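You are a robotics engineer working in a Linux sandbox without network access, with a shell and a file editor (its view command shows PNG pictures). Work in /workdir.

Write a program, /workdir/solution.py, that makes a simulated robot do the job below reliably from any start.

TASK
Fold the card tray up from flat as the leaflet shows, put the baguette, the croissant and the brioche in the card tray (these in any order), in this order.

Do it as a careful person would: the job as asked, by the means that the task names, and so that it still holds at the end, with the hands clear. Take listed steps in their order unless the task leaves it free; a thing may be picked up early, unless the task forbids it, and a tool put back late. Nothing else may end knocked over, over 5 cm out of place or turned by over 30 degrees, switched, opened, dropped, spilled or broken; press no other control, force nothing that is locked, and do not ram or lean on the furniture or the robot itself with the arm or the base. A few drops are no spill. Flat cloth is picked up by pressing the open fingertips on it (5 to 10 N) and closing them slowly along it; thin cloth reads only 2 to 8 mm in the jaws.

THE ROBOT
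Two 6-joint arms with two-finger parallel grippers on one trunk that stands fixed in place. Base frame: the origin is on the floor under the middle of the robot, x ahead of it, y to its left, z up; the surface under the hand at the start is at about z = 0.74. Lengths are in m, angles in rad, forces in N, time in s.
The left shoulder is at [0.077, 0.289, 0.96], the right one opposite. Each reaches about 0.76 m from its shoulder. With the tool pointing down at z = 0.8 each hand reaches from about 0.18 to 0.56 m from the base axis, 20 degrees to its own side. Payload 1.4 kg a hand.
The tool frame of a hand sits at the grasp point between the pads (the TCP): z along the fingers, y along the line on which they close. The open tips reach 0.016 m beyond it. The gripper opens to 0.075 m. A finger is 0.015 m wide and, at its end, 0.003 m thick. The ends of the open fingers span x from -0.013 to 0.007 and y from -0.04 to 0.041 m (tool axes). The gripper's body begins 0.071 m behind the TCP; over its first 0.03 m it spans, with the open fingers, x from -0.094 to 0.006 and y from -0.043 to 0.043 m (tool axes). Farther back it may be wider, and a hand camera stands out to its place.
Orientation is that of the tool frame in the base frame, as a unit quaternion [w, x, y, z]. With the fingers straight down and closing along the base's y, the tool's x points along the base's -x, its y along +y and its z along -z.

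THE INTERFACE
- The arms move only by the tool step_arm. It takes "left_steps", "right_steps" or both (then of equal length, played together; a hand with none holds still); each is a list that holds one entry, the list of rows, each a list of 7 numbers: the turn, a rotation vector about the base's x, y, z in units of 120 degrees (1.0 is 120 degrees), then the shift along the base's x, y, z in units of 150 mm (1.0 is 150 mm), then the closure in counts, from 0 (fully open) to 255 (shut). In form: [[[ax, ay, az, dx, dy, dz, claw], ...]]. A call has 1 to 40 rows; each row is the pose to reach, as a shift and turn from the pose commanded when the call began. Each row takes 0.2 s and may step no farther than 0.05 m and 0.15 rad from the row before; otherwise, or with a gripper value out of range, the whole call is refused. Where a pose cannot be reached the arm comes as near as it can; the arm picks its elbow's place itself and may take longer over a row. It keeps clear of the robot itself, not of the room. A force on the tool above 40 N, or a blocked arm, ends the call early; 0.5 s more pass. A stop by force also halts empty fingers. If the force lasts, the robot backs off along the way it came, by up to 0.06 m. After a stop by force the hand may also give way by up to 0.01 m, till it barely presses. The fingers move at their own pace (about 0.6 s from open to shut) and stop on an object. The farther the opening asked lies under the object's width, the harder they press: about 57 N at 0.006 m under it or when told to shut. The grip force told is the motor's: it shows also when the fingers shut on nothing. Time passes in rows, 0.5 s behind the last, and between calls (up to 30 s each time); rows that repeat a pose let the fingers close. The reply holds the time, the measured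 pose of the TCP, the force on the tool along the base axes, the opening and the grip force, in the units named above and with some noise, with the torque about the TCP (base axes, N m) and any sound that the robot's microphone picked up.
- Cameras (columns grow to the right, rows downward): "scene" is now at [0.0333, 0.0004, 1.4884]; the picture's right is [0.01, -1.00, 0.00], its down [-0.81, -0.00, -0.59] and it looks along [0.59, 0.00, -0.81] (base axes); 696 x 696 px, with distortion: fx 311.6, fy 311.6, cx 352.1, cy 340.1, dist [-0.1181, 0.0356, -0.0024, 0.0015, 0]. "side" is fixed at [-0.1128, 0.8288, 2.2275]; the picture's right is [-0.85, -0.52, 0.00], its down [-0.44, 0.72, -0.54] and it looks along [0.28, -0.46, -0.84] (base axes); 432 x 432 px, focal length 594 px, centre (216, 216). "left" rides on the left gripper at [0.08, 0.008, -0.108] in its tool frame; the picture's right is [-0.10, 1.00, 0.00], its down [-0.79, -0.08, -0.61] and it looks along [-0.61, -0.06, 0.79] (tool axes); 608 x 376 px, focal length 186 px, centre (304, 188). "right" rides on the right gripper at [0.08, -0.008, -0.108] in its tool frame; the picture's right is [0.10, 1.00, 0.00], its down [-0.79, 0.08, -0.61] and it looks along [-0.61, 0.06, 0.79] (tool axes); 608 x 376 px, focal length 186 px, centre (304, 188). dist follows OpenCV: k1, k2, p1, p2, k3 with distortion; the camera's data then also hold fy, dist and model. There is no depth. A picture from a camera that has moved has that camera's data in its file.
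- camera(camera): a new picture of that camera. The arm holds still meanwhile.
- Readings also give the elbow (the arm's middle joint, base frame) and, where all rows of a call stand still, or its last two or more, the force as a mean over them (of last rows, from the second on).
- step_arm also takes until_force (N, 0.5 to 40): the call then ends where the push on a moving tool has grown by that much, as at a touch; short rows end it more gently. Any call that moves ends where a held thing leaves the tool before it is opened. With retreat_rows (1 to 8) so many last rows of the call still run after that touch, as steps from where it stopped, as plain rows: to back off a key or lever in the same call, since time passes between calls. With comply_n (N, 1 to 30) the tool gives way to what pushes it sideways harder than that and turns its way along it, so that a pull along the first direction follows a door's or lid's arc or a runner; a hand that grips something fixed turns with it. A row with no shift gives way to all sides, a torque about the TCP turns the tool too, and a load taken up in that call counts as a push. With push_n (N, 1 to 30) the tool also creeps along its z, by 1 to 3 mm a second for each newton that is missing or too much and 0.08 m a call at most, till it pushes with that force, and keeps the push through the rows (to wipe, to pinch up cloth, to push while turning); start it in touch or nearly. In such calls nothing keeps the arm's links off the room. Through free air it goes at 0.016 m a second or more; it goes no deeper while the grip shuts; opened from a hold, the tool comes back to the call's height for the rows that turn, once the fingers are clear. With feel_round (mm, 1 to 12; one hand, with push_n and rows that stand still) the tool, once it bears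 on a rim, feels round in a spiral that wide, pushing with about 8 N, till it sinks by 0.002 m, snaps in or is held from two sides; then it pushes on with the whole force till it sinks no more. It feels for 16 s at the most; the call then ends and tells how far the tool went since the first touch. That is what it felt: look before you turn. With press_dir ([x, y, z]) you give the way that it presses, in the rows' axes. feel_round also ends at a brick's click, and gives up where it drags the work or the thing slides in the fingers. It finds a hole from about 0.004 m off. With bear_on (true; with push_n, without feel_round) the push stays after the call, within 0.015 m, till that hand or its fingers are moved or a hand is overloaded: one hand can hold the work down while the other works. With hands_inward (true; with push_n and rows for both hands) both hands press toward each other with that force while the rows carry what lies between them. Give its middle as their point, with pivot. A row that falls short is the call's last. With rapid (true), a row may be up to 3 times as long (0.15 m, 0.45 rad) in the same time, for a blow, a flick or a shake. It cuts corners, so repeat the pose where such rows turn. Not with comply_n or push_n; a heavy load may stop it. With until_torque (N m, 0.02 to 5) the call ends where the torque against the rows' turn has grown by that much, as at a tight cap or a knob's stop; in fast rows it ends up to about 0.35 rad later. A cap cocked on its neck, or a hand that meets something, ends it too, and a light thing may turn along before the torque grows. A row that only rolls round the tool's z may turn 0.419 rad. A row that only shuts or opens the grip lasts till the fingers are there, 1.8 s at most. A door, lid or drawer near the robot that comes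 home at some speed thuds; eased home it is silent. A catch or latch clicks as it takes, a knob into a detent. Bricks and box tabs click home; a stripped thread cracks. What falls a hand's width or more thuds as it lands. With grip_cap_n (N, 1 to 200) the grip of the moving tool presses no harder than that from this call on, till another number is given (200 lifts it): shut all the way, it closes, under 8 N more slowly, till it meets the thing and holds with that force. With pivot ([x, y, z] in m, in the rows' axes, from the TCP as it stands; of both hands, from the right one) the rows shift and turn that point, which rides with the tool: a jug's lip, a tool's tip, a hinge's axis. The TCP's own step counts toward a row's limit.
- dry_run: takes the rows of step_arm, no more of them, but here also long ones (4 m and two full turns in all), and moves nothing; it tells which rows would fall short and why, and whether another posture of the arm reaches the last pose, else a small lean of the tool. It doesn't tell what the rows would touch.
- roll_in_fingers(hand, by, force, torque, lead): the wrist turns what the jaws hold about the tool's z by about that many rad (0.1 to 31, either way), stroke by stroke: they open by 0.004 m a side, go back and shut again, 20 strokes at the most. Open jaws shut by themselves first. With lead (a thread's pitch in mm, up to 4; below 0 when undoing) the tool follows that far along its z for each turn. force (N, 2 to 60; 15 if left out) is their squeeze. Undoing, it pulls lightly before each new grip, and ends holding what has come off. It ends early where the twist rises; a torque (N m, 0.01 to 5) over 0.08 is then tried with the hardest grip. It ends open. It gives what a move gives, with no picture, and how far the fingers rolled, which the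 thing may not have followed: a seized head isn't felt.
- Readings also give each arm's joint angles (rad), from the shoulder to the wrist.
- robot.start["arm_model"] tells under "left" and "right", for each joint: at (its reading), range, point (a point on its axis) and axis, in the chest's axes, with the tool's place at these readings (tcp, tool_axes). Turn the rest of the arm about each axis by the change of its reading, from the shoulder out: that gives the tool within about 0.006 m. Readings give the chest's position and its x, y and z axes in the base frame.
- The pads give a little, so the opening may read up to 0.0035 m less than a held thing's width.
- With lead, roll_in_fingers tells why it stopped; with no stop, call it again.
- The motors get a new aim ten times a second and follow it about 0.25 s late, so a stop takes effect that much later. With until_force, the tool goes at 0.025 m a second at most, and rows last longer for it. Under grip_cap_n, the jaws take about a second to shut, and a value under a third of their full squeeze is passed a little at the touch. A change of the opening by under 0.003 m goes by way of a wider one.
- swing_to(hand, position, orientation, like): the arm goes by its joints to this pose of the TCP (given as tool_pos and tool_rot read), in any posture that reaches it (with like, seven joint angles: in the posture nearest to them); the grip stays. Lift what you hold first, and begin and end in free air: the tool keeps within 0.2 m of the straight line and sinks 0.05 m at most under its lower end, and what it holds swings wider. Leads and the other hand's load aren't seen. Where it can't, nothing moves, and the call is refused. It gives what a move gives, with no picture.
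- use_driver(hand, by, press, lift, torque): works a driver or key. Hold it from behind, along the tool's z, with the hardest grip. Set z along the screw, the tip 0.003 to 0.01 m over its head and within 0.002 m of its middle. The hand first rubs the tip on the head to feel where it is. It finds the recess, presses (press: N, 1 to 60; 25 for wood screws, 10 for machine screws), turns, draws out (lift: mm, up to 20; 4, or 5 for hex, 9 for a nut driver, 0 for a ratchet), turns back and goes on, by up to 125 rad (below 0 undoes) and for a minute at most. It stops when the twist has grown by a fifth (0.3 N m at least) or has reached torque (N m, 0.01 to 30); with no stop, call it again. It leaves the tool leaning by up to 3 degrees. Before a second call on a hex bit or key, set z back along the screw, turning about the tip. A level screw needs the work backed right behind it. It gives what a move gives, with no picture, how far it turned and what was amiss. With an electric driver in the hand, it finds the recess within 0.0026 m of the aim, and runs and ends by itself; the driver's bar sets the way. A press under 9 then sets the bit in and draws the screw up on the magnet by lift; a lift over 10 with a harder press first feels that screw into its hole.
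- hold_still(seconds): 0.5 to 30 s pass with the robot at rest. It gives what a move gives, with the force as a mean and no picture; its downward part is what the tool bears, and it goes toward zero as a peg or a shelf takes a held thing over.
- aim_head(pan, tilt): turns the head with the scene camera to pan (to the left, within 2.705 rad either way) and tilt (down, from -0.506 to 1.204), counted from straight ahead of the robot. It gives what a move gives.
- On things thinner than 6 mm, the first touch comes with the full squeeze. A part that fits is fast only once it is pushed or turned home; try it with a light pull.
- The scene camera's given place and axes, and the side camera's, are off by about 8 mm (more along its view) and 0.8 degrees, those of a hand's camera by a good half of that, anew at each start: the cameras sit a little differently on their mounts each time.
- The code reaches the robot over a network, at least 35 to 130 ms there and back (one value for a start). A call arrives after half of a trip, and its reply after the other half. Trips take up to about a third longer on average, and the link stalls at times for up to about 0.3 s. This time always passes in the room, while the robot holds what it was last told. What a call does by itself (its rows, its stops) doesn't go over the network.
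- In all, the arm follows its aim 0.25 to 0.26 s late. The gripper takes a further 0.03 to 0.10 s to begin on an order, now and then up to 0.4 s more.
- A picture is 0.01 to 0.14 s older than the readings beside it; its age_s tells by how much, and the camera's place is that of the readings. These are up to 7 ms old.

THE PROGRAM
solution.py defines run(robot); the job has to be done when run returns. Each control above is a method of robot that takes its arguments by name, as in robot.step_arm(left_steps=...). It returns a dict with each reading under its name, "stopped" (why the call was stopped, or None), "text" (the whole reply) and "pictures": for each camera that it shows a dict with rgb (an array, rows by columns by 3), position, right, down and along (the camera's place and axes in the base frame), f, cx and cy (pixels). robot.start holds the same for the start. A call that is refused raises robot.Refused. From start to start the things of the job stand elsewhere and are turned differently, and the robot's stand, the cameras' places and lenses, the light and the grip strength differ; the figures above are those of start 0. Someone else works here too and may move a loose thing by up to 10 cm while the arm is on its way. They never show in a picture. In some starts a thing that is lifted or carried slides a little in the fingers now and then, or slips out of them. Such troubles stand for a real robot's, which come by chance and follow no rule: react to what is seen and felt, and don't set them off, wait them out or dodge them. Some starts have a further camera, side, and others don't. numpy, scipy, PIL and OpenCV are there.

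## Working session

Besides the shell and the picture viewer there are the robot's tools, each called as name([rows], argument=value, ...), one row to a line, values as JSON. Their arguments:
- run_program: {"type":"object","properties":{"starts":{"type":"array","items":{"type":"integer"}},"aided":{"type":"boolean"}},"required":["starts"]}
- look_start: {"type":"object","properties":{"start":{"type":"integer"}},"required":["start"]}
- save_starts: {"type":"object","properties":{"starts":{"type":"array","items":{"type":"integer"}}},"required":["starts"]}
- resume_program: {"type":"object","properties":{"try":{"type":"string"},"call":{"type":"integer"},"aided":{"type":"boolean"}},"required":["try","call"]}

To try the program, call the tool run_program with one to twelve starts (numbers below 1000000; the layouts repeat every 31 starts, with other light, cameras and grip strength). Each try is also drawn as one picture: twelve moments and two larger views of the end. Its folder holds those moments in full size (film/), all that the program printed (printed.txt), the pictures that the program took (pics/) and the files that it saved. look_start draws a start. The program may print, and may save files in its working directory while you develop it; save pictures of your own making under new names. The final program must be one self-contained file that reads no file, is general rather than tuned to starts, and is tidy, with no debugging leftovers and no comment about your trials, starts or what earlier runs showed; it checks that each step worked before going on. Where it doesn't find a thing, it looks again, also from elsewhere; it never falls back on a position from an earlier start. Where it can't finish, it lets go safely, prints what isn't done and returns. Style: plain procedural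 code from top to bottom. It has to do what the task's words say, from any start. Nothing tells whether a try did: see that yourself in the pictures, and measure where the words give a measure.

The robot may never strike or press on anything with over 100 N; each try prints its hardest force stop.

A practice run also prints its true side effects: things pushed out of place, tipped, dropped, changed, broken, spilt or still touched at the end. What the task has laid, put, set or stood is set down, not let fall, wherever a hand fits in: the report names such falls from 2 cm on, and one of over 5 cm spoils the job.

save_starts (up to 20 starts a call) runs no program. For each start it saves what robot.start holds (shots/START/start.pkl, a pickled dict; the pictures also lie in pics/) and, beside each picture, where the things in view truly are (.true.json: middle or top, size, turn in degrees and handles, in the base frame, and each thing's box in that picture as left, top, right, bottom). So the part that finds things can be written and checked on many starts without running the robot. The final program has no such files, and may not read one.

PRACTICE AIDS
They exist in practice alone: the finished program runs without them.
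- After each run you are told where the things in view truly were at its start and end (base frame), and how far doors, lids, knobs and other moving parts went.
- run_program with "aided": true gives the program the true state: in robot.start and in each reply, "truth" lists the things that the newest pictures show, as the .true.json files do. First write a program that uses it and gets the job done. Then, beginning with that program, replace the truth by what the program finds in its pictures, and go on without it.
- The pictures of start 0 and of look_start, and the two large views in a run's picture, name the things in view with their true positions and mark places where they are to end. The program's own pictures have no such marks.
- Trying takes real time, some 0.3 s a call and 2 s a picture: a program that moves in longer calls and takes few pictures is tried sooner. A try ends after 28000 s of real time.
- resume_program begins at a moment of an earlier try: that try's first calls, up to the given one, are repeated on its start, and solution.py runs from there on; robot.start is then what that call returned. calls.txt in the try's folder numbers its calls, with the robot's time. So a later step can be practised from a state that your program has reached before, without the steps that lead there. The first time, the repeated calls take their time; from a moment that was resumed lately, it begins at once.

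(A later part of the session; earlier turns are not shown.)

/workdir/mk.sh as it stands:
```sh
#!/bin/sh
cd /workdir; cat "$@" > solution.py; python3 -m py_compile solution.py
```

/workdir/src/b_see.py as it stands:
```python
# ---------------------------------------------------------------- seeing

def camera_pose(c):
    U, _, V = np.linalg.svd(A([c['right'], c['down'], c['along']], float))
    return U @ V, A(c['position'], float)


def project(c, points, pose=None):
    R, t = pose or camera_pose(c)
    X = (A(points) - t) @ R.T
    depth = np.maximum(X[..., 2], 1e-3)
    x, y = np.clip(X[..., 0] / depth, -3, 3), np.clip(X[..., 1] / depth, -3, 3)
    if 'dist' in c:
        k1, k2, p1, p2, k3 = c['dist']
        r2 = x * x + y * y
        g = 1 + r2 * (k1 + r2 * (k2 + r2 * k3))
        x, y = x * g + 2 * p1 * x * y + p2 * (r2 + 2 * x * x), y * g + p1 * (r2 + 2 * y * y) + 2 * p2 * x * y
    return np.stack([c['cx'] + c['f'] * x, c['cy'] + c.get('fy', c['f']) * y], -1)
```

View /workdir/runs/040_start1/film.png

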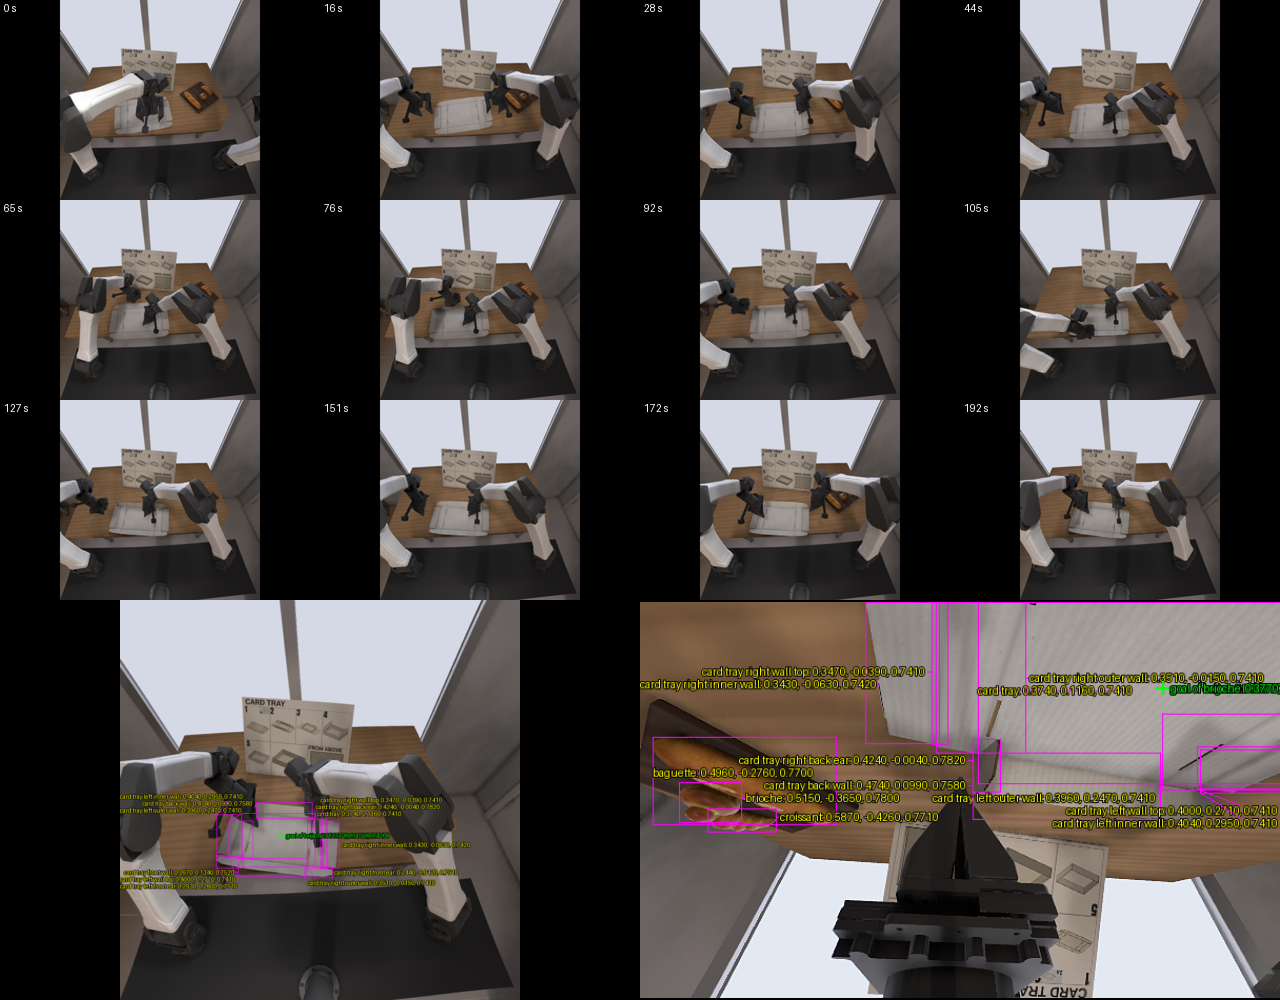

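```bash
cd /workdir; ls; cat b.sh; wc -l src/*; cat src/a_arm.py
```

```text
__pycache__
b.sh
dev
last.sh
mk.sh
pics
runs
shots
solution.py
src
start0
v
./mk.sh src/a_arm.py src/dbg.py src/b_see.py src/b_tmp.py src/c_fold.py "$@"
  326 src/a_arm.py
   20 src/b_see.py
   69 src/b_tmp.py
  127 src/c_fold.py
   20 src/dbg.py
    7 src/m_a.py
  569 total
"""Folds the card tray from its flat blank and puts the three breads in it.

Tray frame: origin in the middle of the base, x (v) across the tray and away from the robot,
y (u) along the tray and to the left, z up. Angles are in degrees, except those of the joints.
"""
from itertools import product
from types import SimpleNamespace

import cv2
import numpy as np
from scipy.ndimage import map_coordinates
from scipy.optimize import least_squares
from scipy.spatial.transform import Rotation

A = np.array
UP = A([0, 0, 1.0])
DOWN = np.diag([-1.0, 1, -1])
SIDE = {'left': 1, 'right': -1}
OTHER = {'left': 'right', 'right': 'left'}

# The arm: link lengths, joint ranges, joint stiffness (N m/rad) and the lag that friction causes (rad).
UPPER, FORE, FORE_OFFSET, WRIST = 0.264, 0.245, 0.0603, 0.0739
TOOL = A([0.044, 0, 0.1662])
TIP = A([0.001, 0, 0.016])
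LOW = A([-2.583, -1.535, 0.035, -1.535, 0.035, -2.059])
HIGH = A([3.019, 2.059, 3.054, 1.535, 3.106, 2.059])
STIFFNESS = A([80, 80, 80, 15, 12, 10.0])
LAG = A([7, 19, 16, 17, 14, 13]) * 1e-3

# Balls that cover forearm, wrist and hand: link, centre and radius in mm.
BALLS = A([[0, -5, -7, -13, 44], [0, -2, 3, -67, 47], [0, 0, 0, -120, 35], [0, 30, 0, -180, 40],
           [0, 60, -10, -256, 66], [1, 10, -19, 21, 20], [1, -55, 2, -25, 32], [1, -71, -18, 4, 21],
           [1, 10, -7, -69, 46], [2, 3, 19, -5, 53], [3, -107, 43, -87, 4], [3, -81, -22, -103, 16],
           [3, -34, 21, -91, 14], [3, -26, -56, -86, 6], [3, 121, -15, -132, 4], [3, -29, 66, -38, 14],
           [3, -3, -60, -18, 12], [3, 56, 1, -118, 13]]) * [1, 0.001, 0.001, 0.001, 0.001]

TRUNK = 0.135

# Points on the underside of the gripper's body and on its camera, in the tool frame.
HULL = A([(x, y, z) for x in np.linspace(-0.094, 0.006, 6) for y in np.linspace(-0.043, 0.043, 5)
          for z in (-0.071, -0.1, -0.13)] + [(x, y, -0.095) for x in (0.06, 0.09, 0.11) for y in (-0.025, 0.025)]
         + [(x * t, y * t, -0.071 * t) for x in (-0.08, -0.04, 0) for y in (-0.025, 0.025) for t in (0.55, 0.8)])

S = SimpleNamespace()


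class Trouble(Exception):
    """A move was stopped, or a step did not work."""


# ---------------------------------------------------------------- geometry and kinematics

def turn_of(vector):
    return Rotation.from_rotvec(vector).as_matrix()


def vector_of(R):
    return Rotation.from_matrix(R).as_rotvec()


def polar(angle):
    return A([np.cos(np.radians(angle)), np.sin(np.radians(angle))])


def bearing(x, y):
    return (np.degrees(np.arctan2(y, x)) + 60) % 360 - 60


def rx(angle):
    c, s = polar(angle)
    return A([[1, 0, 0], [0, c, -s], [0, s, c]])


def ry(angle):
    c, s = polar(angle)
    return A([[c, 0, s], [0, 1, 0], [-s, 0, c]])


def rz(angle):
    c, s = polar(angle)
    return A([[c, -s, 0], [s, c, 0], [0, 0, 1]])


def yaw_of(R):
    return np.degrees(np.arctan2(R[1, 0], R[0, 0]))


def links(hand, joints):
    """Axes and origin of the forearm, the two wrist links and the tool."""
    s, q = SIDE[hand], np.degrees(joints)
    base = rz(-s * q[0])
    fore = base @ ry(q[1] + q[2])
    wrist = fore @ ry(q[3])
    roll = wrist @ rx(-s * (q[4] - 90))
    tool = roll @ rz(-s * q[5])
    elbow = A([0.06, s * 0.3, 0.9595]) + base @ ([0.02, 0, 0] + ry(q[1]) @ [0, 0, UPPER])
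    first = elbow + fore @ [-FORE_OFFSET, 0, FORE]
    second = first + wrist @ [0, 0, WRIST]
    return [(first, fore), (second, wrist), (second, roll), (second + tool @ TOOL, tool)]


def forward(hand, joints):
    return links(hand, joints)[-1]


def inverse(hand, p, R):
    """Joint angles for a pose of the TCP, and the cosine of the elbow's bend (over 1: out of reach)."""
    s = SIDE[hand]
    w = p - R @ TOOL - [0.06, s * 0.3, 0.9595]
    heading = np.arctan2(w[1], w[0])
    local = rz(-np.degrees(heading)) @ R
    pitch = np.arctan2(local[0, 2], local[2, 2]) % (2 * np.pi)
    tilt = -np.arcsin(np.clip(local[1, 2], -1, 1))
    roll = np.radians(yaw_of(rx(-np.degrees(tilt)) @ ry(-np.degrees(pitch)) @ local))
    r, z = np.hypot(w[0], w[1]) - 0.02 - WRIST * np.sin(pitch), w[2] - WRIST * np.cos(pitch)
    lower = np.hypot(FORE, FORE_OFFSET)
    stretch = (r * r + z * z - UPPER ** 2 - lower ** 2) / (2 * UPPER * lower)
    bend = np.arccos(np.clip(stretch, -1, 1))
    shoulder = np.arctan2(r, z) - np.arctan2(lower * np.sin(bend), UPPER + lower * np.cos(bend))
    elbow = bend + np.arctan2(FORE_OFFSET, FORE)
    return A([-s * heading, shoulder, elbow, pitch - shoulder - elbow, np.pi / 2 - s * tilt, -s * roll]), stretch


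def tip_jacobian(hand, joints):
    def tip(q):
        p, R = forward(hand, q)
        return p + R @ TIP
    return (A([tip(joints + step) for step in np.eye(6) * 1e-5]) - tip(joints)).T / 1e-5


def wind_up(hand, joints, push):
    """How far the soft joints must be aimed past their place for the tip to push like this."""
    return tip_jacobian(hand, joints).T @ push / STIFFNESS if np.any(push) else np.zeros(6)


def balls(hand, joints):
    frames = A([np.c_[R * [1, SIDE[hand], 1], p] for p, R in links(hand, joints)])
    return np.einsum('kij,kj->ki', frames[BALLS[:, 0].astype(int)], np.c_[BALLS[:, 1:4], np.ones(len(BALLS))])


def shapes(hand, targets):
    """The arm's balls at these targets, as it stands and as it is aimed; None if one is out of reach."""
    found = []
    for p, R, _, push in targets:
        joints, stretch = inverse(hand, p, R)
        for q in (joints, joints + wind_up(hand, joints, push)):
            if stretch > 0.96 or (q < LOW + 0.04).any() or (q > HIGH - 0.04).any():
                return None
            found.append(balls(hand, q))
        if (np.hypot(*found[-2][:, :2].T) - BALLS[:, 4]).min() < TRUNK or brushes(hand, p, R):
            return None
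    return A(found)


def gap(one, other):
    if one is None or other is None:
        return -1
    apart = np.linalg.norm(one[:, None, :, None] - other[None, :, None], axis=-1)
    return (apart - BALLS[:, 4:] - BALLS[:, 4]).min()


def best_pair(hand, work, rest):
    """The cheapest pair of options (cost, key, targets) for the two hands that keeps the arms apart."""
    work = [(cost, key, shapes(hand, targets)) for cost, key, targets in work]
    rest = [(cost, key, shapes(OTHER[hand], targets)) for cost, key, targets in rest]
    best = (0.004, None, None)
    for one, other in sorted(product(work, rest), key=lambda pair: pair[0][0] + pair[1][0]):
        room = gap(one[2], other[2])
        if room > best[0]:
            best = (room, one[1], other[1])
        if room > 0.018:
            break
    if best[1] is None:
        raise Trouble('the two hands cannot both reach the tray')
    log('plan', round(best[0] * 1000), best[1], best[2][0], np.round(np.degrees(vector_of(best[2][1]@DOWN))))
    return best[1:]


# ---------------------------------------------------------------- moving

def keep(reply):
    if 'left_tool_pos' in reply:
        S.last = reply
    note(reply)
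    return reply


def measured(hand):
    w, x, y, z = S.last[hand + '_tool_rot']
    return A(S.last[hand + '_tool_pos']), Rotation.from_quat([x, y, z, w]).as_matrix()


def opening(hand):
    return S.last[hand + '_opening']


def claw_for(width):
    return int(np.clip(round(255 * (1 - width / 0.075)), 0, 255))


def settle(hand, p, R):
    """Notes that the hand is aimed at this pose and pushes on nothing."""
    S.aim[hand] = S.goal[hand] = (A(p, float), R)
    S.push[hand], S.wound[hand] = np.zeros(3), np.zeros(6)


def check(reply):
    if reply['stopped']:
        for hand in SIDE:
            settle(hand, *measured(hand))
        raise Trouble(reply['stopped'])


def swing(hand, p, R):
    x, y, z, w = Rotation.from_matrix(R).as_quat().tolist()
    like = np.insert(inverse(hand, A(p), R)[0], 2, 0).tolist()
    reply = keep(S.robot.swing_to(hand=hand, position=A(p, float).tolist(), orientation=[w, x, y, z], like=like))
    settle(hand, p, R)
    check(reply)


def target(p, R, claw=None, push=(0, 0, 0)):
    return A(p, float), R, claw, A(push, float)


def between(a, b, count):
    turn = vector_of(b[1] @ a[1].T)
    return [(a[0] + (b[0] - a[0]) * t, turn_of(turn * t) @ a[1], b[2], a[3] + (b[3] - a[3]) * t)
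            for t in np.arange(1, count + 1) / count]


def subdivide(starts, paths, step, twist, ramp, least):
    """Rows through the targets of each hand, in step with one another."""
    rows = {hand: [starts[hand]] for hand in paths}
    for targets in zip(*paths.values()):
        legs = {hand: (rows[hand][-1], (p, R, rows[hand][-1][2] if claw is None else claw, push))
                for hand, (p, R, claw, push) in zip(paths, targets)}
        count = max(max(np.linalg.norm(b[0] - a[0]) / step, np.linalg.norm(vector_of(b[1] @ a[1].T)) / twist,
                        np.linalg.norm(b[3] - a[3]) / ramp, least) for a, b in legs.values())
        for hand, (a, b) in legs.items():
            rows[hand] += between(a, b, int(np.ceil(count - 1e-6)))
    return {hand: rows[hand][1:] for hand in paths}


def lead(hand, rows, gain):
    """Aims that make the soft, rubbing joints follow the rows and push as the rows ask."""
    now = inverse(hand, *measured(hand))[0]
    aim = inverse(hand, *S.aim[hand])[0] - S.wound[hand]
    lag, aims = LAG * gain, []
    for p, R, claw, push in rows:
        wanted = inverse(hand, p, R)[0]
        moving = abs(wanted - now) > 3e-4
        aim = np.where(moving, wanted + lag * np.sign(wanted - now), np.clip(aim, wanted - lag, wanted + lag))
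        now = np.where(moving, wanted, now)
        S.wound[hand] = wind_up(hand, wanted, push)
        aims.append(target(*forward(hand, aim + S.wound[hand]), claw))
    return aims


def play(paths, step=0.02, twist=0.08, ramp=3.0, least=1, gain=0.9, **options):
    """Moves hands through their targets (TCP, axes, claw, push). A hand left out keeps its push."""
    rows = subdivide({h: (*S.goal[h], S.claw[h], S.push[h]) for h in paths}, paths, step, twist, ramp, least)
    aims = subdivide({h: target(*S.aim[h], S.claw[h]) for h in paths},
                     {h: lead(h, rows[h], gain) for h in paths}, 0.048, 0.145, 1, 1)
    for hand in paths:
        S.goal[hand], S.push[hand] = rows[hand][-1][:2], rows[hand][-1][3]
    for first in range(0, len(aims[hand]), 40):
        steps = {}
        for hand in paths:
            part, (p0, R0) = aims[hand][first:first + 40], S.aim[hand]
            steps[hand + '_steps'] = [[[*(vector_of(R @ R0.T) / np.radians(120)).tolist(),
                                        *((p - p0) / 0.15).tolist(), claw] for p, R, claw, _ in part]]
            S.aim[hand], S.claw[hand] = part[-1][:2], part[-1][2]
        reply = keep(S.robot.step_arm(**steps, **options))
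        check(reply)
    return reply


def go(hand, targets, **how):
    return play({hand: targets}, **how)


def travel(hand, targets):
    return go(hand, targets, step=0.04, twist=0.13)


def picture(camera):
    return keep(S.robot.camera(camera=camera))['pictures'][camera]


def give(R, push):
    """How far the fingertip stays behind its reading when it pushes."""
    return 0.0003 * push - 0.0002 * R[:, 2] * (R[:, 2] @ push)


def on_tray(hand, place, R, claw=None, push=(0, 0, 0), point=TIP):
    """Target that brings a point of the tool to a place; place, axes and push are in the tray frame."""
    origin, T = S.frame[hand]
    push = A(push, float)
    return target(origin + T @ (place + give(R, push) - R @ point), T @ R, claw, T @ push)


def tip_on_tray(hand, point=TIP):
    (origin, T), (p, R) = S.frame[hand], measured(hand)
    return T.T @ (p + R @ point - give(R, S.push[hand]) - origin)


def felt(hand):
    """The tip's push in the tray frame, from how far the joints stay behind their aim."""
    joints = inverse(hand, *measured(hand))[0]
    behind = inverse(hand, *S.aim[hand])[0] - joints
    behind -= np.clip(behind, -LAG / 2, LAG / 2)
    weighted = tip_jacobian(hand, joints).T / (STIFFNESS * LAG)[:, None]
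    return S.frame[hand][1].T @ np.linalg.lstsq(weighted, behind / LAG, rcond=None)[0]


def along(hand, lean=0, pitch=0):
    """Fingers down and closing along the tray; the hand leans to its own side and toward the robot."""
    return ry(-pitch) @ rx(-SIDE[hand] * lean) @ DOWN


def across(hand, lean=0, pitch=0):
    """The same, with the fingers closing across the tray."""
    return ry(-pitch) @ rx(-SIDE[hand] * lean) @ rz(-90 * SIDE[hand]) @ DOWN
```

```bash
cd /workdir; cat src/dbg.py src/b_see.py src/b_tmp.py src/c_fold.py src/m_a.py
```

```text
import pickle
np.set_printoptions(precision=4,suppress=True,linewidth=200)
TRUTH={}; DUMP=[]
def log(*a): print(*a)
def note(r):
    for t in r.get('truth',[]): TRUTH[t['name']]=t
    std=('t:','left_','right_','chest','head pan','stops so far','left joints allow','right joints allow')
    x=[l[:160] for l in r.get('text','').split('\n') if l and not l.startswith(std)]
    if x and 'left_tool_pos' in r and not r.get('pictures'): print('  NOTE',*x)
def now(n): return TRUTH.get('card tray '+n,{}).get('now',np.nan)
SH={'front wall':'F','back wall':'B','right front ear':'RFe','right back ear':'RBe','left front ear':'LFe','left back ear':'LBe','right outer wall':'Ro','right wall top':'Rt','right inner wall':'Ri','left outer wall':'Lo','left wall top':'Lt','left inner wall':'Li'}
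def ang(tag=''):
    T=TRUTH; t=T.get('card tray')
    if t: print('   ',tag,'tray',t['centre'],t['yaw'],'tilt',t['tilt'],' '.join(f"{v}={T['card tray '+k]['now']:.0f}" for k,v in SH.items() if 'card tray '+k in T and abs(T['card tray '+k]['now'])>0.5))
def trayframe():
    t=TRUTH['card tray']; return A(t['centre']),rz((t['yaw']+180)%180-90)
def where(h,at=TIP): return np.round(tip_on_tray(h,at)*1000,1)
def dump(tag,h,c):
    DUMP.append(dict(tag=tag,hand=h,pic=c,meas={a:measured(a) for a in SIDE},eye=dict(S.eye),frame=dict(S.frame),truth=dict(TRUTH),angles=dict(S.angle)))
def flush(): pickle.dump(DUMP,open('dump.pkl','wb'))
# ---------------------------------------------------------------- seeing

def camera_pose(c):
    U, _, V = np.linalg.svd(A([c['right'], c['down'], c['along']], float))
    return U @ V, A(c['position'], float)


def project(c, points, pose=None):
    R, t = pose or camera_pose(c)
    X = (A(points) - t) @ R.T
    depth = np.maximum(X[..., 2], 1e-3)
    x, y = np.clip(X[..., 0] / depth, -3, 3), np.clip(X[..., 1] / depth, -3, 3)
    if 'dist' in c:
        k1, k2, p1, p2, k3 = c['dist']
        r2 = x * x + y * y
        g = 1 + r2 * (k1 + r2 * (k2 + r2 * k3))
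        x, y = x * g + 2 * p1 * x * y + p2 * (r2 + 2 * x * x), y * g + p1 * (r2 + 2 * y * y) + 2 * p2 * x * y
    return np.stack([c['cx'] + c['f'] * x, c['cy'] + c.get('fy', c['f']) * y], -1)


# tray frame: x = short axis (v), y = long axis (u), z up, origin in the middle of the base's mid-plane
def outline(state):
    """cut edges: (from, to, outward normal)"""
    E=[]
    for a in (1,-1):
        if ('wall',a) not in state:
            E.append(((a*0.1327,-0.106),(a*0.1327,0.106),(a,0)))
            for b in (1,-1):
                E+=[((a*0.1311,b*0.112),(a*0.1271,b*0.168),(a,0)),((a*0.1271,b*0.168),(a*0.1152,b*0.1933),(a,b*.3)),((a*0.1152,b*0.1933),(a*0.095,b*0.1933),(0,b))]
        for b in (1,-1):
            if ('flap',b) in state: continue
            E+=[((a*0.0839,b*0.192),(a*0.0839,b*0.2026),(a,0)),((a*0.0839,b*0.2026),(a*0.068,b*0.2026),(0,b)),((0,b*0.2026),(a*0.026,b*0.2026),(0,b))]
            if ('wall',a) in state: E+=[((a*0.0895,b*0.115),(a*0.0895,b*0.152),(a,0)),((a*0.087,b*0.16),(a*0.0845,b*0.192),(a,0))]
            E+=[((a*0.032,b*0.1043),(a*0.063,b*0.1043),(0,b)),((a*0.032,b*0.1083),(a*0.063,b*0.1083),(0,-b))]
            E+=[((a*0.029,b*0.1058),(a*0.029,b*0.1068),(a,0)),((a*0.066,b*0.1058),(a*0.066,b*0.1068),(-a,0))]
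    return E
def samples(state):
    P=[];N=[];D=[]
    for a,b,n in outline(state):
        a=A(a);b=A(b); m=max(2,int(np.linalg.norm(b-a)/0.005))
        d=(b-a)/np.linalg.norm(b-a); nn=A([-d[1],d[0]]); nn*=np.sign(nn@n)
        for t in (np.arange(m)+.5)/m: P.append([*(a+(b-a)*t),0.001]); N.append([*nn,0]); D.append([*d,0])
    return A(P),A(N),A(D)
def cardness(rgb):
    f=rgb.astype(np.float32); return f[...,2]-0.45*f[...,0]
def find_edges(c,img,P,N,D,RT,rng):
    p=project(c,P,RT); d=project(c,P+D*0.002,RT)-p; d/=np.linalg.norm(d,axis=1,keepdims=True)+1e-9; n=np.c_[-d[:,1],d[:,0]]
    n*=np.sign(np.sum(n*(project(c,P+N*0.002,RT)-p),1))[:,None]
    s=np.arange(-rng-2,rng+2.01,0.5); X=p[:,None]+s[None,:,None]*n[:,None]
    v=sum(map_coordinates(img,[X[...,1]+k*d[:,1:],X[...,0]+k*d[:,:1]],order=1,cval=np.nan) for k in(-1,0,1))/3
    R=c['rgb'][...,0].astype(np.float32)-c['rgb'][...,2]
    w=map_coordinates(R,[X[...,1],X[...,0]],order=1,cval=np.nan)
    g=v[:,:-4]-v[:,4:]; g=np.where(np.roll(w,-3,1)[:,4:]>20,g,0); g=np.nan_to_num(g); k=np.clip(g.argmax(1),1,g.shape[1]-2); i=np.arange(len(k))
    a,b,cc=g[i,k-1],g[i,k],g[i,k+1]; off=s[k+2]+0.25*np.clip((a-cc)/np.minimum(a-2*b+cc,-1e-6),-2,2)
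    z=((P-RT[1])@RT[0].T)[:,2]
    ok=(b>15)&(z>0.03)
    return p+off[:,None]*n,n,ok
def fit(c,RT,state,pivot,ranges=(16,12,8,4,2.5),sr=0.025,st=0.005):
    img=cardness(c['rgb']); P,N,D=samples(state); R,t=RT; x=np.zeros(6)
    def cam(x): Q=turn_of(x[:3]); return R@Q.T,pivot+Q@(t-pivot)+x[3:]
    for rng in ranges:
        q,n,ok=find_edges(c,img,P,N,D,cam(x),rng); k=max(rng/6,.5)
        def f(x):
            r=np.sum((project(c,P[ok],cam(x))-q[ok])*n[ok],1)
            return np.r_[np.sign(r)*np.sqrt(np.log1p((r/k)**2)),x[:3]/sr,x[3:]/st]
        s=least_squares(f,x,x_scale=[.01]*3+[.002]*3); x=s.x
    r=np.sum((project(c,P[ok],cam(x))-q[ok])*n[ok],1)
    return cam(x),(q,n,ok),np.median(abs(r)) if len(r) else 9,(abs(r)<1).sum()
def apex(rgb,guess):
    x0,y0=int(guess[0])-25,int(guess[1])-25
    g=cv2.resize(rgb[y0:y0+55,x0:x0+50].max(2).astype(np.float32),None,fx=6,fy=6,interpolation=cv2.INTER_CUBIC)
    thr=(np.percentile(g[-40:],10)+np.percentile(g[:90],50))/2
    n,lab=cv2.connectedComponents((g<thr).astype(np.uint8)); k=np.bincount(lab[-3][lab[-3]>0]).argmax()
    ys,xs=np.nonzero(lab==k); top=ys.min(); m=ys<top+9
    return A([x0+(xs[m].mean()+.5)/6-.5,y0+(top+.5)/6-.5])

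def calib(h):
    p0,R0=S.goal[h]; shots=[]
    for dy in (0.014,-0.014,0):
        go(h,[target(p0+[0,dy,0],R0,0)],least=3); c=picture(h); shots.append(c['rgb'])
    rgb=np.max(shots,0); p,R=measured(h); Rc,t=camera_pose(c); Rh=Rc@R; th=R.T@(t-p); w=opening(h)/2+0.002
    K=A([[0.006,-w,0.016],[0.006,w,0.016]]); q=A([apex(rgb,g) for g in project(c,K,(Rh,th))])
    s=least_squares(lambda x:(project(c,K,(Rh,th+x))-q).ravel(),np.zeros(3),x_scale=.001)
    print('calib',h,s.x); S.eye[h]=(Rh,th+s.x)
def locate(h,tag='',**k):
    c=picture(h); p,R=measured(h); Rh,th=S.eye[h]; o,T=S.frame[h]; dump('locate',h,c)
    RT=(Rh@R.T@T,T.T@(p+R@th-o)); (Rc,t),obs,med,n=fit(c,RT,S.state,T.T@(p-o),**k)
    T2=R@Rh.T@Rc; o2=p+R@th-T2@t; S.frame[h]=(o2,T2)
    if n<25 or np.linalg.norm(o2-o)>0.012: print('  locate',tag,h[0],n,round(med,2),'o',o2,'rot',np.round(np.degrees(vector_of(T2)),1))
H,L,EAR,END=0.0885,0.0442,0.1084,0.1108
NAME={1:'back wall',-1:'front wall'}
def brushes(hand,p,R):
    origin,T=S.frame[hand]; v,u,z=((p+HULL@R.T-origin)@T).T; hit=z<0.012
    for k in (1,-1):
        if ('wall',k) in S.state: hit|=(abs(k*v-0.092)<0.02)&(abs(u)<0.2)&(z<0.055)
        if ('ears',k) in S.state: hit|=(abs(k*u-0.108)<0.018)&(abs(v)<0.1)&(z<0.055)
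    return hit.any()
def hold(hand,place,R,push):
    s=SIDE[hand]; place=A(place,float)
    travel(hand,[on_tray(hand,place+[-0.02,s*0.04,0.11],R,255)]); go(hand,[on_tray(hand,place+[-0.005,s*0.005,0.055],R)]); locate(hand)
    go(hand,[on_tray(hand,place+0.008*UP,R)]); go(hand,[on_tray(hand,place,R,push=-2*UP)],least=3); go(hand,[on_tray(hand,place,R,push=push[2]*UP)])
    go(hand,[target(measured(hand)[0],S.goal[hand][1],None,S.frame[hand][1]@push)],gain=0); print('hold',where(hand),S.last[hand+'_wrist_force'])
def let_go(hand):
    p,R=measured(hand)[0],S.goal[hand][1]; S.goal[hand]=p,R
    go(hand,[target(p,R,push=-5*UP)]); go(hand,[target(p+0.01*UP,R)],least=5); go(hand,[target(p+[-0.01,SIDE[hand]*0.02,0.11],R)])
def aside(h):
    p,R=S.goal[h]; o=S.frame[h][0]; travel(h,[target([p[0],p[1],max(p[2],0.87)],R),target([min(o[0],0.36),min(o[1]-0.2,-0.05) if h=='right' else o[1]+0.2,0.88],R)])
def touch(h,P,d,at):
    go(h,[P(d,0.006),P(d,-0.001,0,-4)],least=3,ramp=0.8)
    o,T=S.frame[h]; z=tip_on_tray(h,at)[2]; S.frame[h]=(o+T@UP*(z+0.001),T); print('   down',where(h,at),round(z*1000,1))
def drag(grips,way,turn):
    """grips: hand -> (place on the blank, axes)"""
    for h,(place,R) in grips.items():
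        travel(h,[on_tray(h,place+0.08*UP,R,255)]); locate(h)
    play({h:[on_tray(h,place+0.008*UP,R)] for h,(place,R) in grips.items()})
    play({h:[on_tray(h,place,R,push=-6*UP)] for h,(place,R) in grips.items()},ramp=1)
    paths={h:[] for h in grips}; start={h:(S.frame[h],tip_on_tray(h)) for h in grips}
    for t in np.linspace(0,1,4+int(np.linalg.norm(way)/0.008+abs(turn)/3)):
        for h,((o,T),tip) in start.items():
            move=way+(rz(turn*t+turn*0.5)-rz(turn*t-turn*0.5))@T@tip; pull=3.5*move/max(np.linalg.norm(move),0.004)
            S.frame[h]=(o+t*way,rz(t*turn)@T); paths[h].append(on_tray(h,tip,T.T@rz(-t*turn)@T@grips[h][1],push=S.frame[h][1].T@pull-6*UP))
    play(paths,ramp=1.5)
    for h in grips: S.goal[h]=measured(h)[0],S.goal[h][1]
    play({h:[target(*S.goal[h],push=-3*UP),target(S.goal[h][0]+0.012*UP,S.goal[h][1])] for h in grips},least=2)
    play({h:[target(S.goal[h][0]+0.07*UP,S.goal[h][1])] for h in grips})
    for h in grips: locate(h,ranges=(24,16,12,8,4,2.5),sr=0.05,st=0.012)
def shift(goal,yaw):
    for k in range(3):
        o=(S.frame['left'][0]+S.frame['right'][0])/2; turn=yaw-(yaw_of(S.frame['left'][1])+yaw_of(S.frame['right'][1]))/2; way=np.r_[goal-o[:2],0]; print('shift',way,turn); ang()
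        if np.linalg.norm(way)<0.01 and abs(turn)<3: break
        drag({h:(A([0,SIDE[h]*0.135,0.001]),along(h,15,10)) for h in SIDE},way,turn)
def holds(hand,places,push,leans=(15,25,35,45)):
    return [(cost+abs(lean-35)/100+pitch/40,(place,along(hand,lean,pitch),push),[on_tray(hand,place,along(hand,lean,pitch),push=push),on_tray(hand,place+0.055*UP,along(hand,lean,pitch))])
            for (cost,place),lean,pitch in product(places,leans,(0,15,30))]
def wall(sv):
    h='left'; n=A([sv,0,0.]); at=TIP+[0,-sv*0.0025,0]
    work=[(abs(u-0.04)*8+abs(lean-20)/100,(lean,u),[on_tray(h,A([sv*(H+d),u,z]),across(h,lean),push=(sv*fx,0,fz)) for d,z,fx,fz in((.055,.05,0,0),(.04,.01,-11,4),(0,.033,-7,0),(-.023,.023,-5,-5),(-.025,0.01,0,-10))]) for lean,u in product((10,20,25),(.07,.04,.02,0))]
    (lean,u),grip=best_pair(h,work,holds('right',[(abs(u+0.02)*8,A([-0.04 if sv>0 else 0.01,u,0.001])) for u in(0,-.02,-.04,-.06)],(sv*5,0,-19))); R=across(h,lean)
    def P(d,z,fn=0,fz=0): return on_tray(h,n*(H+d)+[0,u,z],R,255,n*fn+UP*fz,at)
    def dz(): p=tip_on_tray(h,at); return sv*p[0]-H,p[2]
    def st(tag): F=felt(h); print('  ',tag,np.round(A(dz())*1000,1),A([sv*F[0],F[2]]).round(1),now(NAME[sv]))
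    def edge(a,fn,fz,e): return P(*(L*polar(a)-[0,e]),fn,fz)
    def face(a,ft,fr,r): p=r*polar(a)+0.001*polar(a-90); f=ft*polar(a+90)-fr*polar(a); return P(*p,*f)
    aside(h); hold('right',*grip)
    travel(h,[on_tray(h,n*0.14+[0,u+0.08,0.1],R,255),P(L+0.01,0.05)]); locate(h)
    if sv>0: touch(h,P,L+0.012,at)
    e=0.001 if sv>0 else 0.009; rise=((1,-7.5,0),(3,-9,2),(7,-10.5,3.5),(13,-11.5,4.5),(20,-11.5,4.5),(27,-11.5,4.5))
    def engage():
        go(h,[P(L+0.016,0.007-e)],least=3); go(h,[P(L+0.010,0.003-e),P(L+0.005,0.001-e,-0.5,-.5),P(L,0.001-e,-3,-1)],ramp=0.6,least=2); go(h,[P(L,0.001-e,-6.5,-1)],ramp=1.2); st('push')
        return L-0.007<dz()[0]<L+0.006
    def lift():
        go(h,[edge(*x,e) for x in rise]); extra=0; a=0
        for k in range(8):
            st('up'); d,z=dz(); b=bearing(d,z+e)
            if np.hypot(d,z+e)<L-0.01 or (b>100 and a<35): return False
            if b>55: return True
            extra+=1.0*(b<a+5); a=b; fh=np.interp(a,[25,35,55],[11.5,10.5,8])
            go(h,[edge(x,-fh,extra+max((0.33/L-fh*polar(x)[1])/polar(x)[0],-1),e) for x in (a+6,a+12)])
    if sv>0 and engage(): go(h,[edge(*x,e) for x in rise+((30,-11.5,4.5),(20,-8,2),(10,-3,0))]+[P(L+0.012,0.008)],ramp=6); st('ratchet')
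    for k in range(4):
        if engage() and lift(): break
        go(h,[P(dz()[0],0.06),P(L+0.016,0.06)]); st('failed')
    else: raise Trouble('no lift')
    go(h,[edge(*x,e) for x in((75,-6.5,0),(88,-6,-1))]); st('stand')
    d,z=dz(); S.goal[h]=measured(h)[0],S.goal[h][1]
    go(h,[P(d+0.008,z,-2.5,0),P(0.03,0.05),P(0.03,0.065),P(0.05,0.06),P(0.05,0.018)]); st('back')
    S.state.add(('wall',sv))
    go(h,[P(0.03,0.018),P(0.02,0.022,-1.5),P(0.01,0.027,-3),P(0,0.031,-4.3)],ramp=1.5); st('90')
    go(h,[face(a,4.2,0,0.033) for a in (105,115,125,135)]); st('135')
    go(h,[face(150,13.5,1,0.033)],ramp=2); st('150')
    go(h,[face(b,f,0,0.03) for b,f in((140,4),(130,2.5),(115,1.5),(90,0))]+[P(0.018,0.03),P(0.018,0.08)]); st('done')
    let_go('right'); ang()
def ear(h,sv):
    s=SIDE[h]; g=OTHER[h]; r=0.052; name=f"{h} {'back' if sv>0 else 'front'} ear"
    def place(a,z=0.022): c,n=polar(a); return A([sv*(H+0.003-r*n),s*(EAR+r*c),z])
    work=[(l/30+p/40,(l,p),[on_tray(h,place(a,z),along(h,l,p)) for a,z in((-75,.08),(-75,.022),(0,.022),(90,.08),(150,.022))]) for l,p in product((0,10,20,30),(0,10,20,30))]
    (l,p),grip=best_pair(h,work,holds(g,[(abs(u-.03)*8,A([0,-s*u,0.001])) for u in(0,.03,.06)],(0,0,-8))); R=along(h,l,p)
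    aside(h); hold(g,*grip)
    travel(h,[on_tray(h,A([sv*0.04,s*0.17,0.09]),R,255)]); locate(h)
    go(h,[on_tray(h,place(-75,0.075),R),on_tray(h,place(-75),R)])
    go(h,[on_tray(h,place(a),R,push=np.interp(a,[-20,0,90],[0,1,.5])*A([-sv*polar(a)[0],-s*polar(a)[1],0])) for a in range(-65,161,15)]); print('  ',name,where(h),now(name),now(NAME[sv]))
    go(h,[on_tray(h,place(a),R) for a in range(140,60,-20)]+[on_tray(h,place(60,0.075),R)]); print('  ',name,now(name),now(NAME[sv]))
    let_go(g); ang()
FLAP=0.0918
def flap(h):
    s=SIDE[h]; g=OTHER[h]; n=A([0,s,0.])
    def pose(d,z,fn=0,fz=0,w=0,lean=0,pitch=None):
        return on_tray(h,n*(END+d)+[v,0,z],along(h,lean,p if pitch is None else pitch),claw_for(w),n*fn+UP*fz,TIP+[0,-s*(w/2+0.0025),0])
    v=0.005
    work=[(k/40,k,[pose(*x,pitch=k) for x in((0.1,0.05),(0,0.078,-7.5,0,0,10),(-0.033,0.05,0,-5,0.055,15),(-0.009,0.013,0,0,0.005,0))]) for k in(0,10,20,30)]
    p,grip=best_pair(h,work,holds(g,[(abs(u-.02)*8,A([0,-s*u,0.001])) for u in(0,.02,.04,.06)],(0,s*3,-17)))
    def dz(w=0): q=tip_on_tray(h,TIP+[0,-s*(w/2+0.0025),0]); return s*q[1]-END,q[2]
    def st(tag): F=felt(h); print('  ',tag,np.round(A(dz(opening(h)))*1000,1),A([s*F[1],F[2]]).round(1),opening(h),[now(h+' '+k) for k in('outer wall','wall top','inner wall','front ear','back ear')],now('front wall'),now('back wall'))
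    aside(h); hold(g,*grip)
    travel(h,[pose(0.1,0.1),pose(0.1,0.05)]); locate(h); touch(h,pose,FLAP+0.012,TIP)
    go(h,[pose(FLAP+0.016,0.006)],least=3); go(h,[pose(FLAP+0.01,0.002),pose(FLAP+0.005,0,-.5,-.5),pose(FLAP,0,-3,-1)],ramp=0.6,least=2); go(h,[pose(FLAP,0,-6,-1)],ramp=1.2); st('push')
    def edge(a,fn,fz,e=0.001): return pose(*(FLAP*polar(a)-[0,e]),fn,fz)
    go(h,[edge(*x) for x in((1,-6.5,0),(4,-7,1),(10,-7,2),(18,-7,1.5),(27,-6,1),(37,-5,0),(50,-4,-0.5,0.004),(63,-3,-1,0.008),(75,-2.5,-1,0.012))]); st('75')
    go(h,[edge(88,-2,-1,0.014)]); st('88'); dump('flap',h,picture(h))
    def over(a,f,w,lean,r=0.033,x=-0.001): t=polar(a+90); return pose(*([x,0.044]+r*polar(a)+0.001*polar(a-90)),*(f*t),w,lean)
    for x in ((95,3,0,5),(105,7,0,8),(125,6,0,10),(145,5,0.03,13),(170,4,0.055,15)): go(h,[over(*x)],least=3); st(x[0])
    dump('flap',h,picture(h)); picture('scene')
    for x in ((185,6,0.05,15),(200,7,0.045,13)): go(h,[over(*x)],least=3); st(x[0])
    dump('flap',h,picture(h))
    for d,z,w,lean in ((-0.033,0.027,0.033,10),(-0.028,0.021,0.027,7),(-0.02,0.016,0.018,4),(-0.013,0.014,0.011,1)):
        go(h,[pose(d,z,0,-4 if w>0.02 else -2,w,lean)],least=3); st(w)
    q=pose(-0.0085,0.013,0,0,0.007,0); go(h,[(q[0],q[1],255,q[3])],least=4); st('shut'); dump('flap',h,picture(h))
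    go(h,[(q[0],q[1],claw_for(0.025),q[3])],least=3); st('open')
    go(h,[target(q[0]+0.07*UP,q[1])]); st('up'); let_go(g); S.state.add(('flap',s)); ang()
def begin(robot):
    S.robot=robot; S.aim,S.goal,S.push,S.wound,S.claw,S.eye,S.angle={},{},{},{},{},{},{}; S.state=set(); keep(robot.start)
    for h in SIDE: settle(h,*measured(h)); S.claw[h]=claw_for(opening(h))
def run(robot):
    try: main(robot)
    except Trouble as e: print('TROUBLE',e)
    flush()
def main(robot):
    begin(robot); S.frame={h:trayframe() for h in SIDE}
    swing('right',[0.3,-0.25,0.92],DOWN)
    for h in SIDE:
        swing(h,*on_tray(h,A([0,SIDE[h]*0.02,0.06]),along(h,15))[:2]); calib(h); locate(h); aside(h)
    shift(A([0.37,0.12]),0)
    wall(1); wall(-1); ear('left',1); ear('left',-1); S.state.add(('ears',1)); ear('right',1); ear('right',-1); S.state.add(('ears',-1)); picture('scene'); flap('right'); aside('left'); aside('right'); dump('scene',None,picture('scene')); ang()
```

```bash
cd /workdir; cat runs/040_start1/printed.txt | cut -c1-200; sed -n 70,98p runs/040_start1/calls.txt | cut -c1-160; cat mk.sh last.sh; ls dev
```

```text
calib left [-0.0017  0.0006  0.0013]
calib right [-0.0016  0.0016  0.0019]
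shift [-0.0435  0.0233  0.    ] -6.366900009374861
     tray [0.413, 0.098, 0.741] -84.0 tilt 0 
shift [-0.01    0.0049  0.    ] -1.360526516575258
     tray [0.375, 0.117, 0.741] -89.0 tilt 0 
shift [-0.0057  0.0022  0.    ] -0.6846221680435672
     tray [0.37, 0.119, 0.741] -89.0 tilt 0 
plan 21 (20, 0.04) [-0.04  -0.02   0.001] [35.  0.  0.]
hold [-39.1 -23.    1. ] [-2.2, -0.5, 19.6]
   down [142.6  44.8  -1. ] 0.7
   push [43.3 -0.9] [-6.4  2.3] 0.1
   ratchet [51.6 12.5] [ 0.4 -1.4] 4.8
   push [44.1 -0.6] [-6.3  1.9] 4.8
   up [36.8 19.6] [-11.7   5.2] 34.0
   up [29.7 27.1] [-11.7   4. ] 47.1
   up [22.8 32.6] [-8.8  1.8] 58.6
   stand [-15.6  34.6] [-3.2  0.9] 113.6
   back [46.5 18.9] [ 1.  -1.8] 59.6
   90 [-4.  21.7] [-3.9  3.4] 100.4
   135 [-18.7  18. ] [-3.8  0.6] 131.9
   150 [-24.5  13.7] [-7.1 -6.2] 145.5
   done [19.7 77. ] [-1.1  3.5] 76.6
     tray [0.369, 0.117, 0.741] -89.0 tilt 0 B=76 RBe=-5 LBe=-5
plan 20 (20, 0.07) [ 0.01  -0.04   0.001] [25.  0.  0.]
hold [  3.2 -44.5  -1. ] [5.5, -1.6, 20.4]
  locate  l 43 0.16 o [0.3643 0.1254 0.7322] rot [1.  2.7 1.9]
   push [40.5 -7. ] [-4.9 -1.1] 0.0
   up [26.5 17.8] [-9.8 -0.6] 31.2
   up [19.2 28.5] [-7.3 -2. ] 47.8
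   stand [ 5.7 37.9] [-6.1 -3.9] 69.1
   back [57.6 15.6] [-0.9 -5.8] 32.5
   90 [16.1 31. ] [-6.4 -2.8] 51.9
   135 [24.4 19. ] [-9.8 -5.6] 30.4
   150 [22.   4.6] [-10.5  -8.6] 7.6
   done [10.4 82.3] [1.1 2.4] 29.9
     tray [0.38, 0.116, 0.741] -96.0 tilt 0 F=30 B=76 RBe=-5 LBe=-5 Ro=1
plan 31 (0, 0) [ 0.    -0.03   0.001] [25.  0.  0.]
hold [ -2.9 -33.3   0.1] [3.2, 2.7, 9.0]
  locate  l 10 0.49 o [0.3491 0.1189 0.7407] rot [-0.4  3.6 -2.6]
   left back ear [79.  56.9 25.3] -1.7 38.8
   left back ear -1.7 38.9
     tray [0.379, 0.115, 0.741] -96.0 tilt 0 F=30 B=39 RBe=-2 LBe=-2 Ro=1
plan 41 (0, 0) [ 0.    -0.06   0.001] [25.  0.  0.]
hold [ -3.3 -60.7   0.8] [1.5, 0.0, 8.7]
   left front ear [-79.1  59.5  20.3] -0.2 29.7
   left front ear -0.2 29.7
     tray [0.379, 0.115, 0.741] -96.0 tilt 0 F=30 B=39 RBe=-2 LBe=-2 Ro=1
plan 28 (0, 20) [0.    0.03  0.001] [-25.   0.   0.]
  locate  l 112 0.32 o [0.3751 0.1151 0.7397] rot [ 0.1  2.8 -4.2]
hold [-1.  31.7  2.6] [0.0, 0.3, 7.5]
  locate  r 18 0.09 o [0.3855 0.1091 0.7314] rot [-3.5  0.2 -7.6]
   right back ear [ 75.4 -56.8  26.6] 170.7 52.0
   right back ear 88.8 52.0
     tray [0.374, 0.116, 0.741] -100.0 tilt 0 F=30 B=52 RBe=89 LBe=-3
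TROUBLE the two hands cannot both reach the tray
70 84.9 s step_arm
71 86.7 s step_arm
72 88.7 s step_arm
73 89.6 s step_arm
74 91.0 s step_arm
75 91.1 s camera
76 92.4 s step_arm
77 93.8 s step_arm
78 95.5 s step_arm
79 96.5 s step_arm
80 98.5 s step_arm
81 98.6 s camera
82 100.0 s step_arm
83 102.4 s step_arm
84 103.6 s step_arm
85 105.4 s step_arm
86 106.6 s step_arm
87 107.6 s step_arm
88 110.2 s step_arm
89 111.6 s step_arm
90 113.0 s step_arm
91 114.6 s step_arm
92 117.4 s step_arm
93 119.0 s step_arm
94 120.6 s step_arm
95 122.4 s step_arm
96 124.2 s step_arm
97 125.2 s step_arm
98 126.6 s step_arm
#!/bin/sh
cd /workdir; cat "$@" > solution.py; python3 -m py_compile solution.py
#!/bin/sh
ls -d /workdir/runs/* | tail -${1:-1}
akin.py
balls.npy
cal1.py
cal2.py
col.py
col2.py
e1.py
e10.py
e11.py
e12.py
e13.py
e14.py
e15.py
e16.py
e17.py
e18.py
e2.py
e3.py
e4.py
e5.py
e6.py
e7.py
e8.py
e9.py
feas.py
feas2.py
fitc.py
fitk.py
fitk2.py
fits.pkl
kin.py
lay.pkl
lay.py
lib0.py
lib1.py
m1.py
m2.py
m3.py
m4.py
m5.py
mont.py
probe.pkl
sur.py
t1.py
t2.py
t3.py
vis0.py
vis1.py
vis2.py
```

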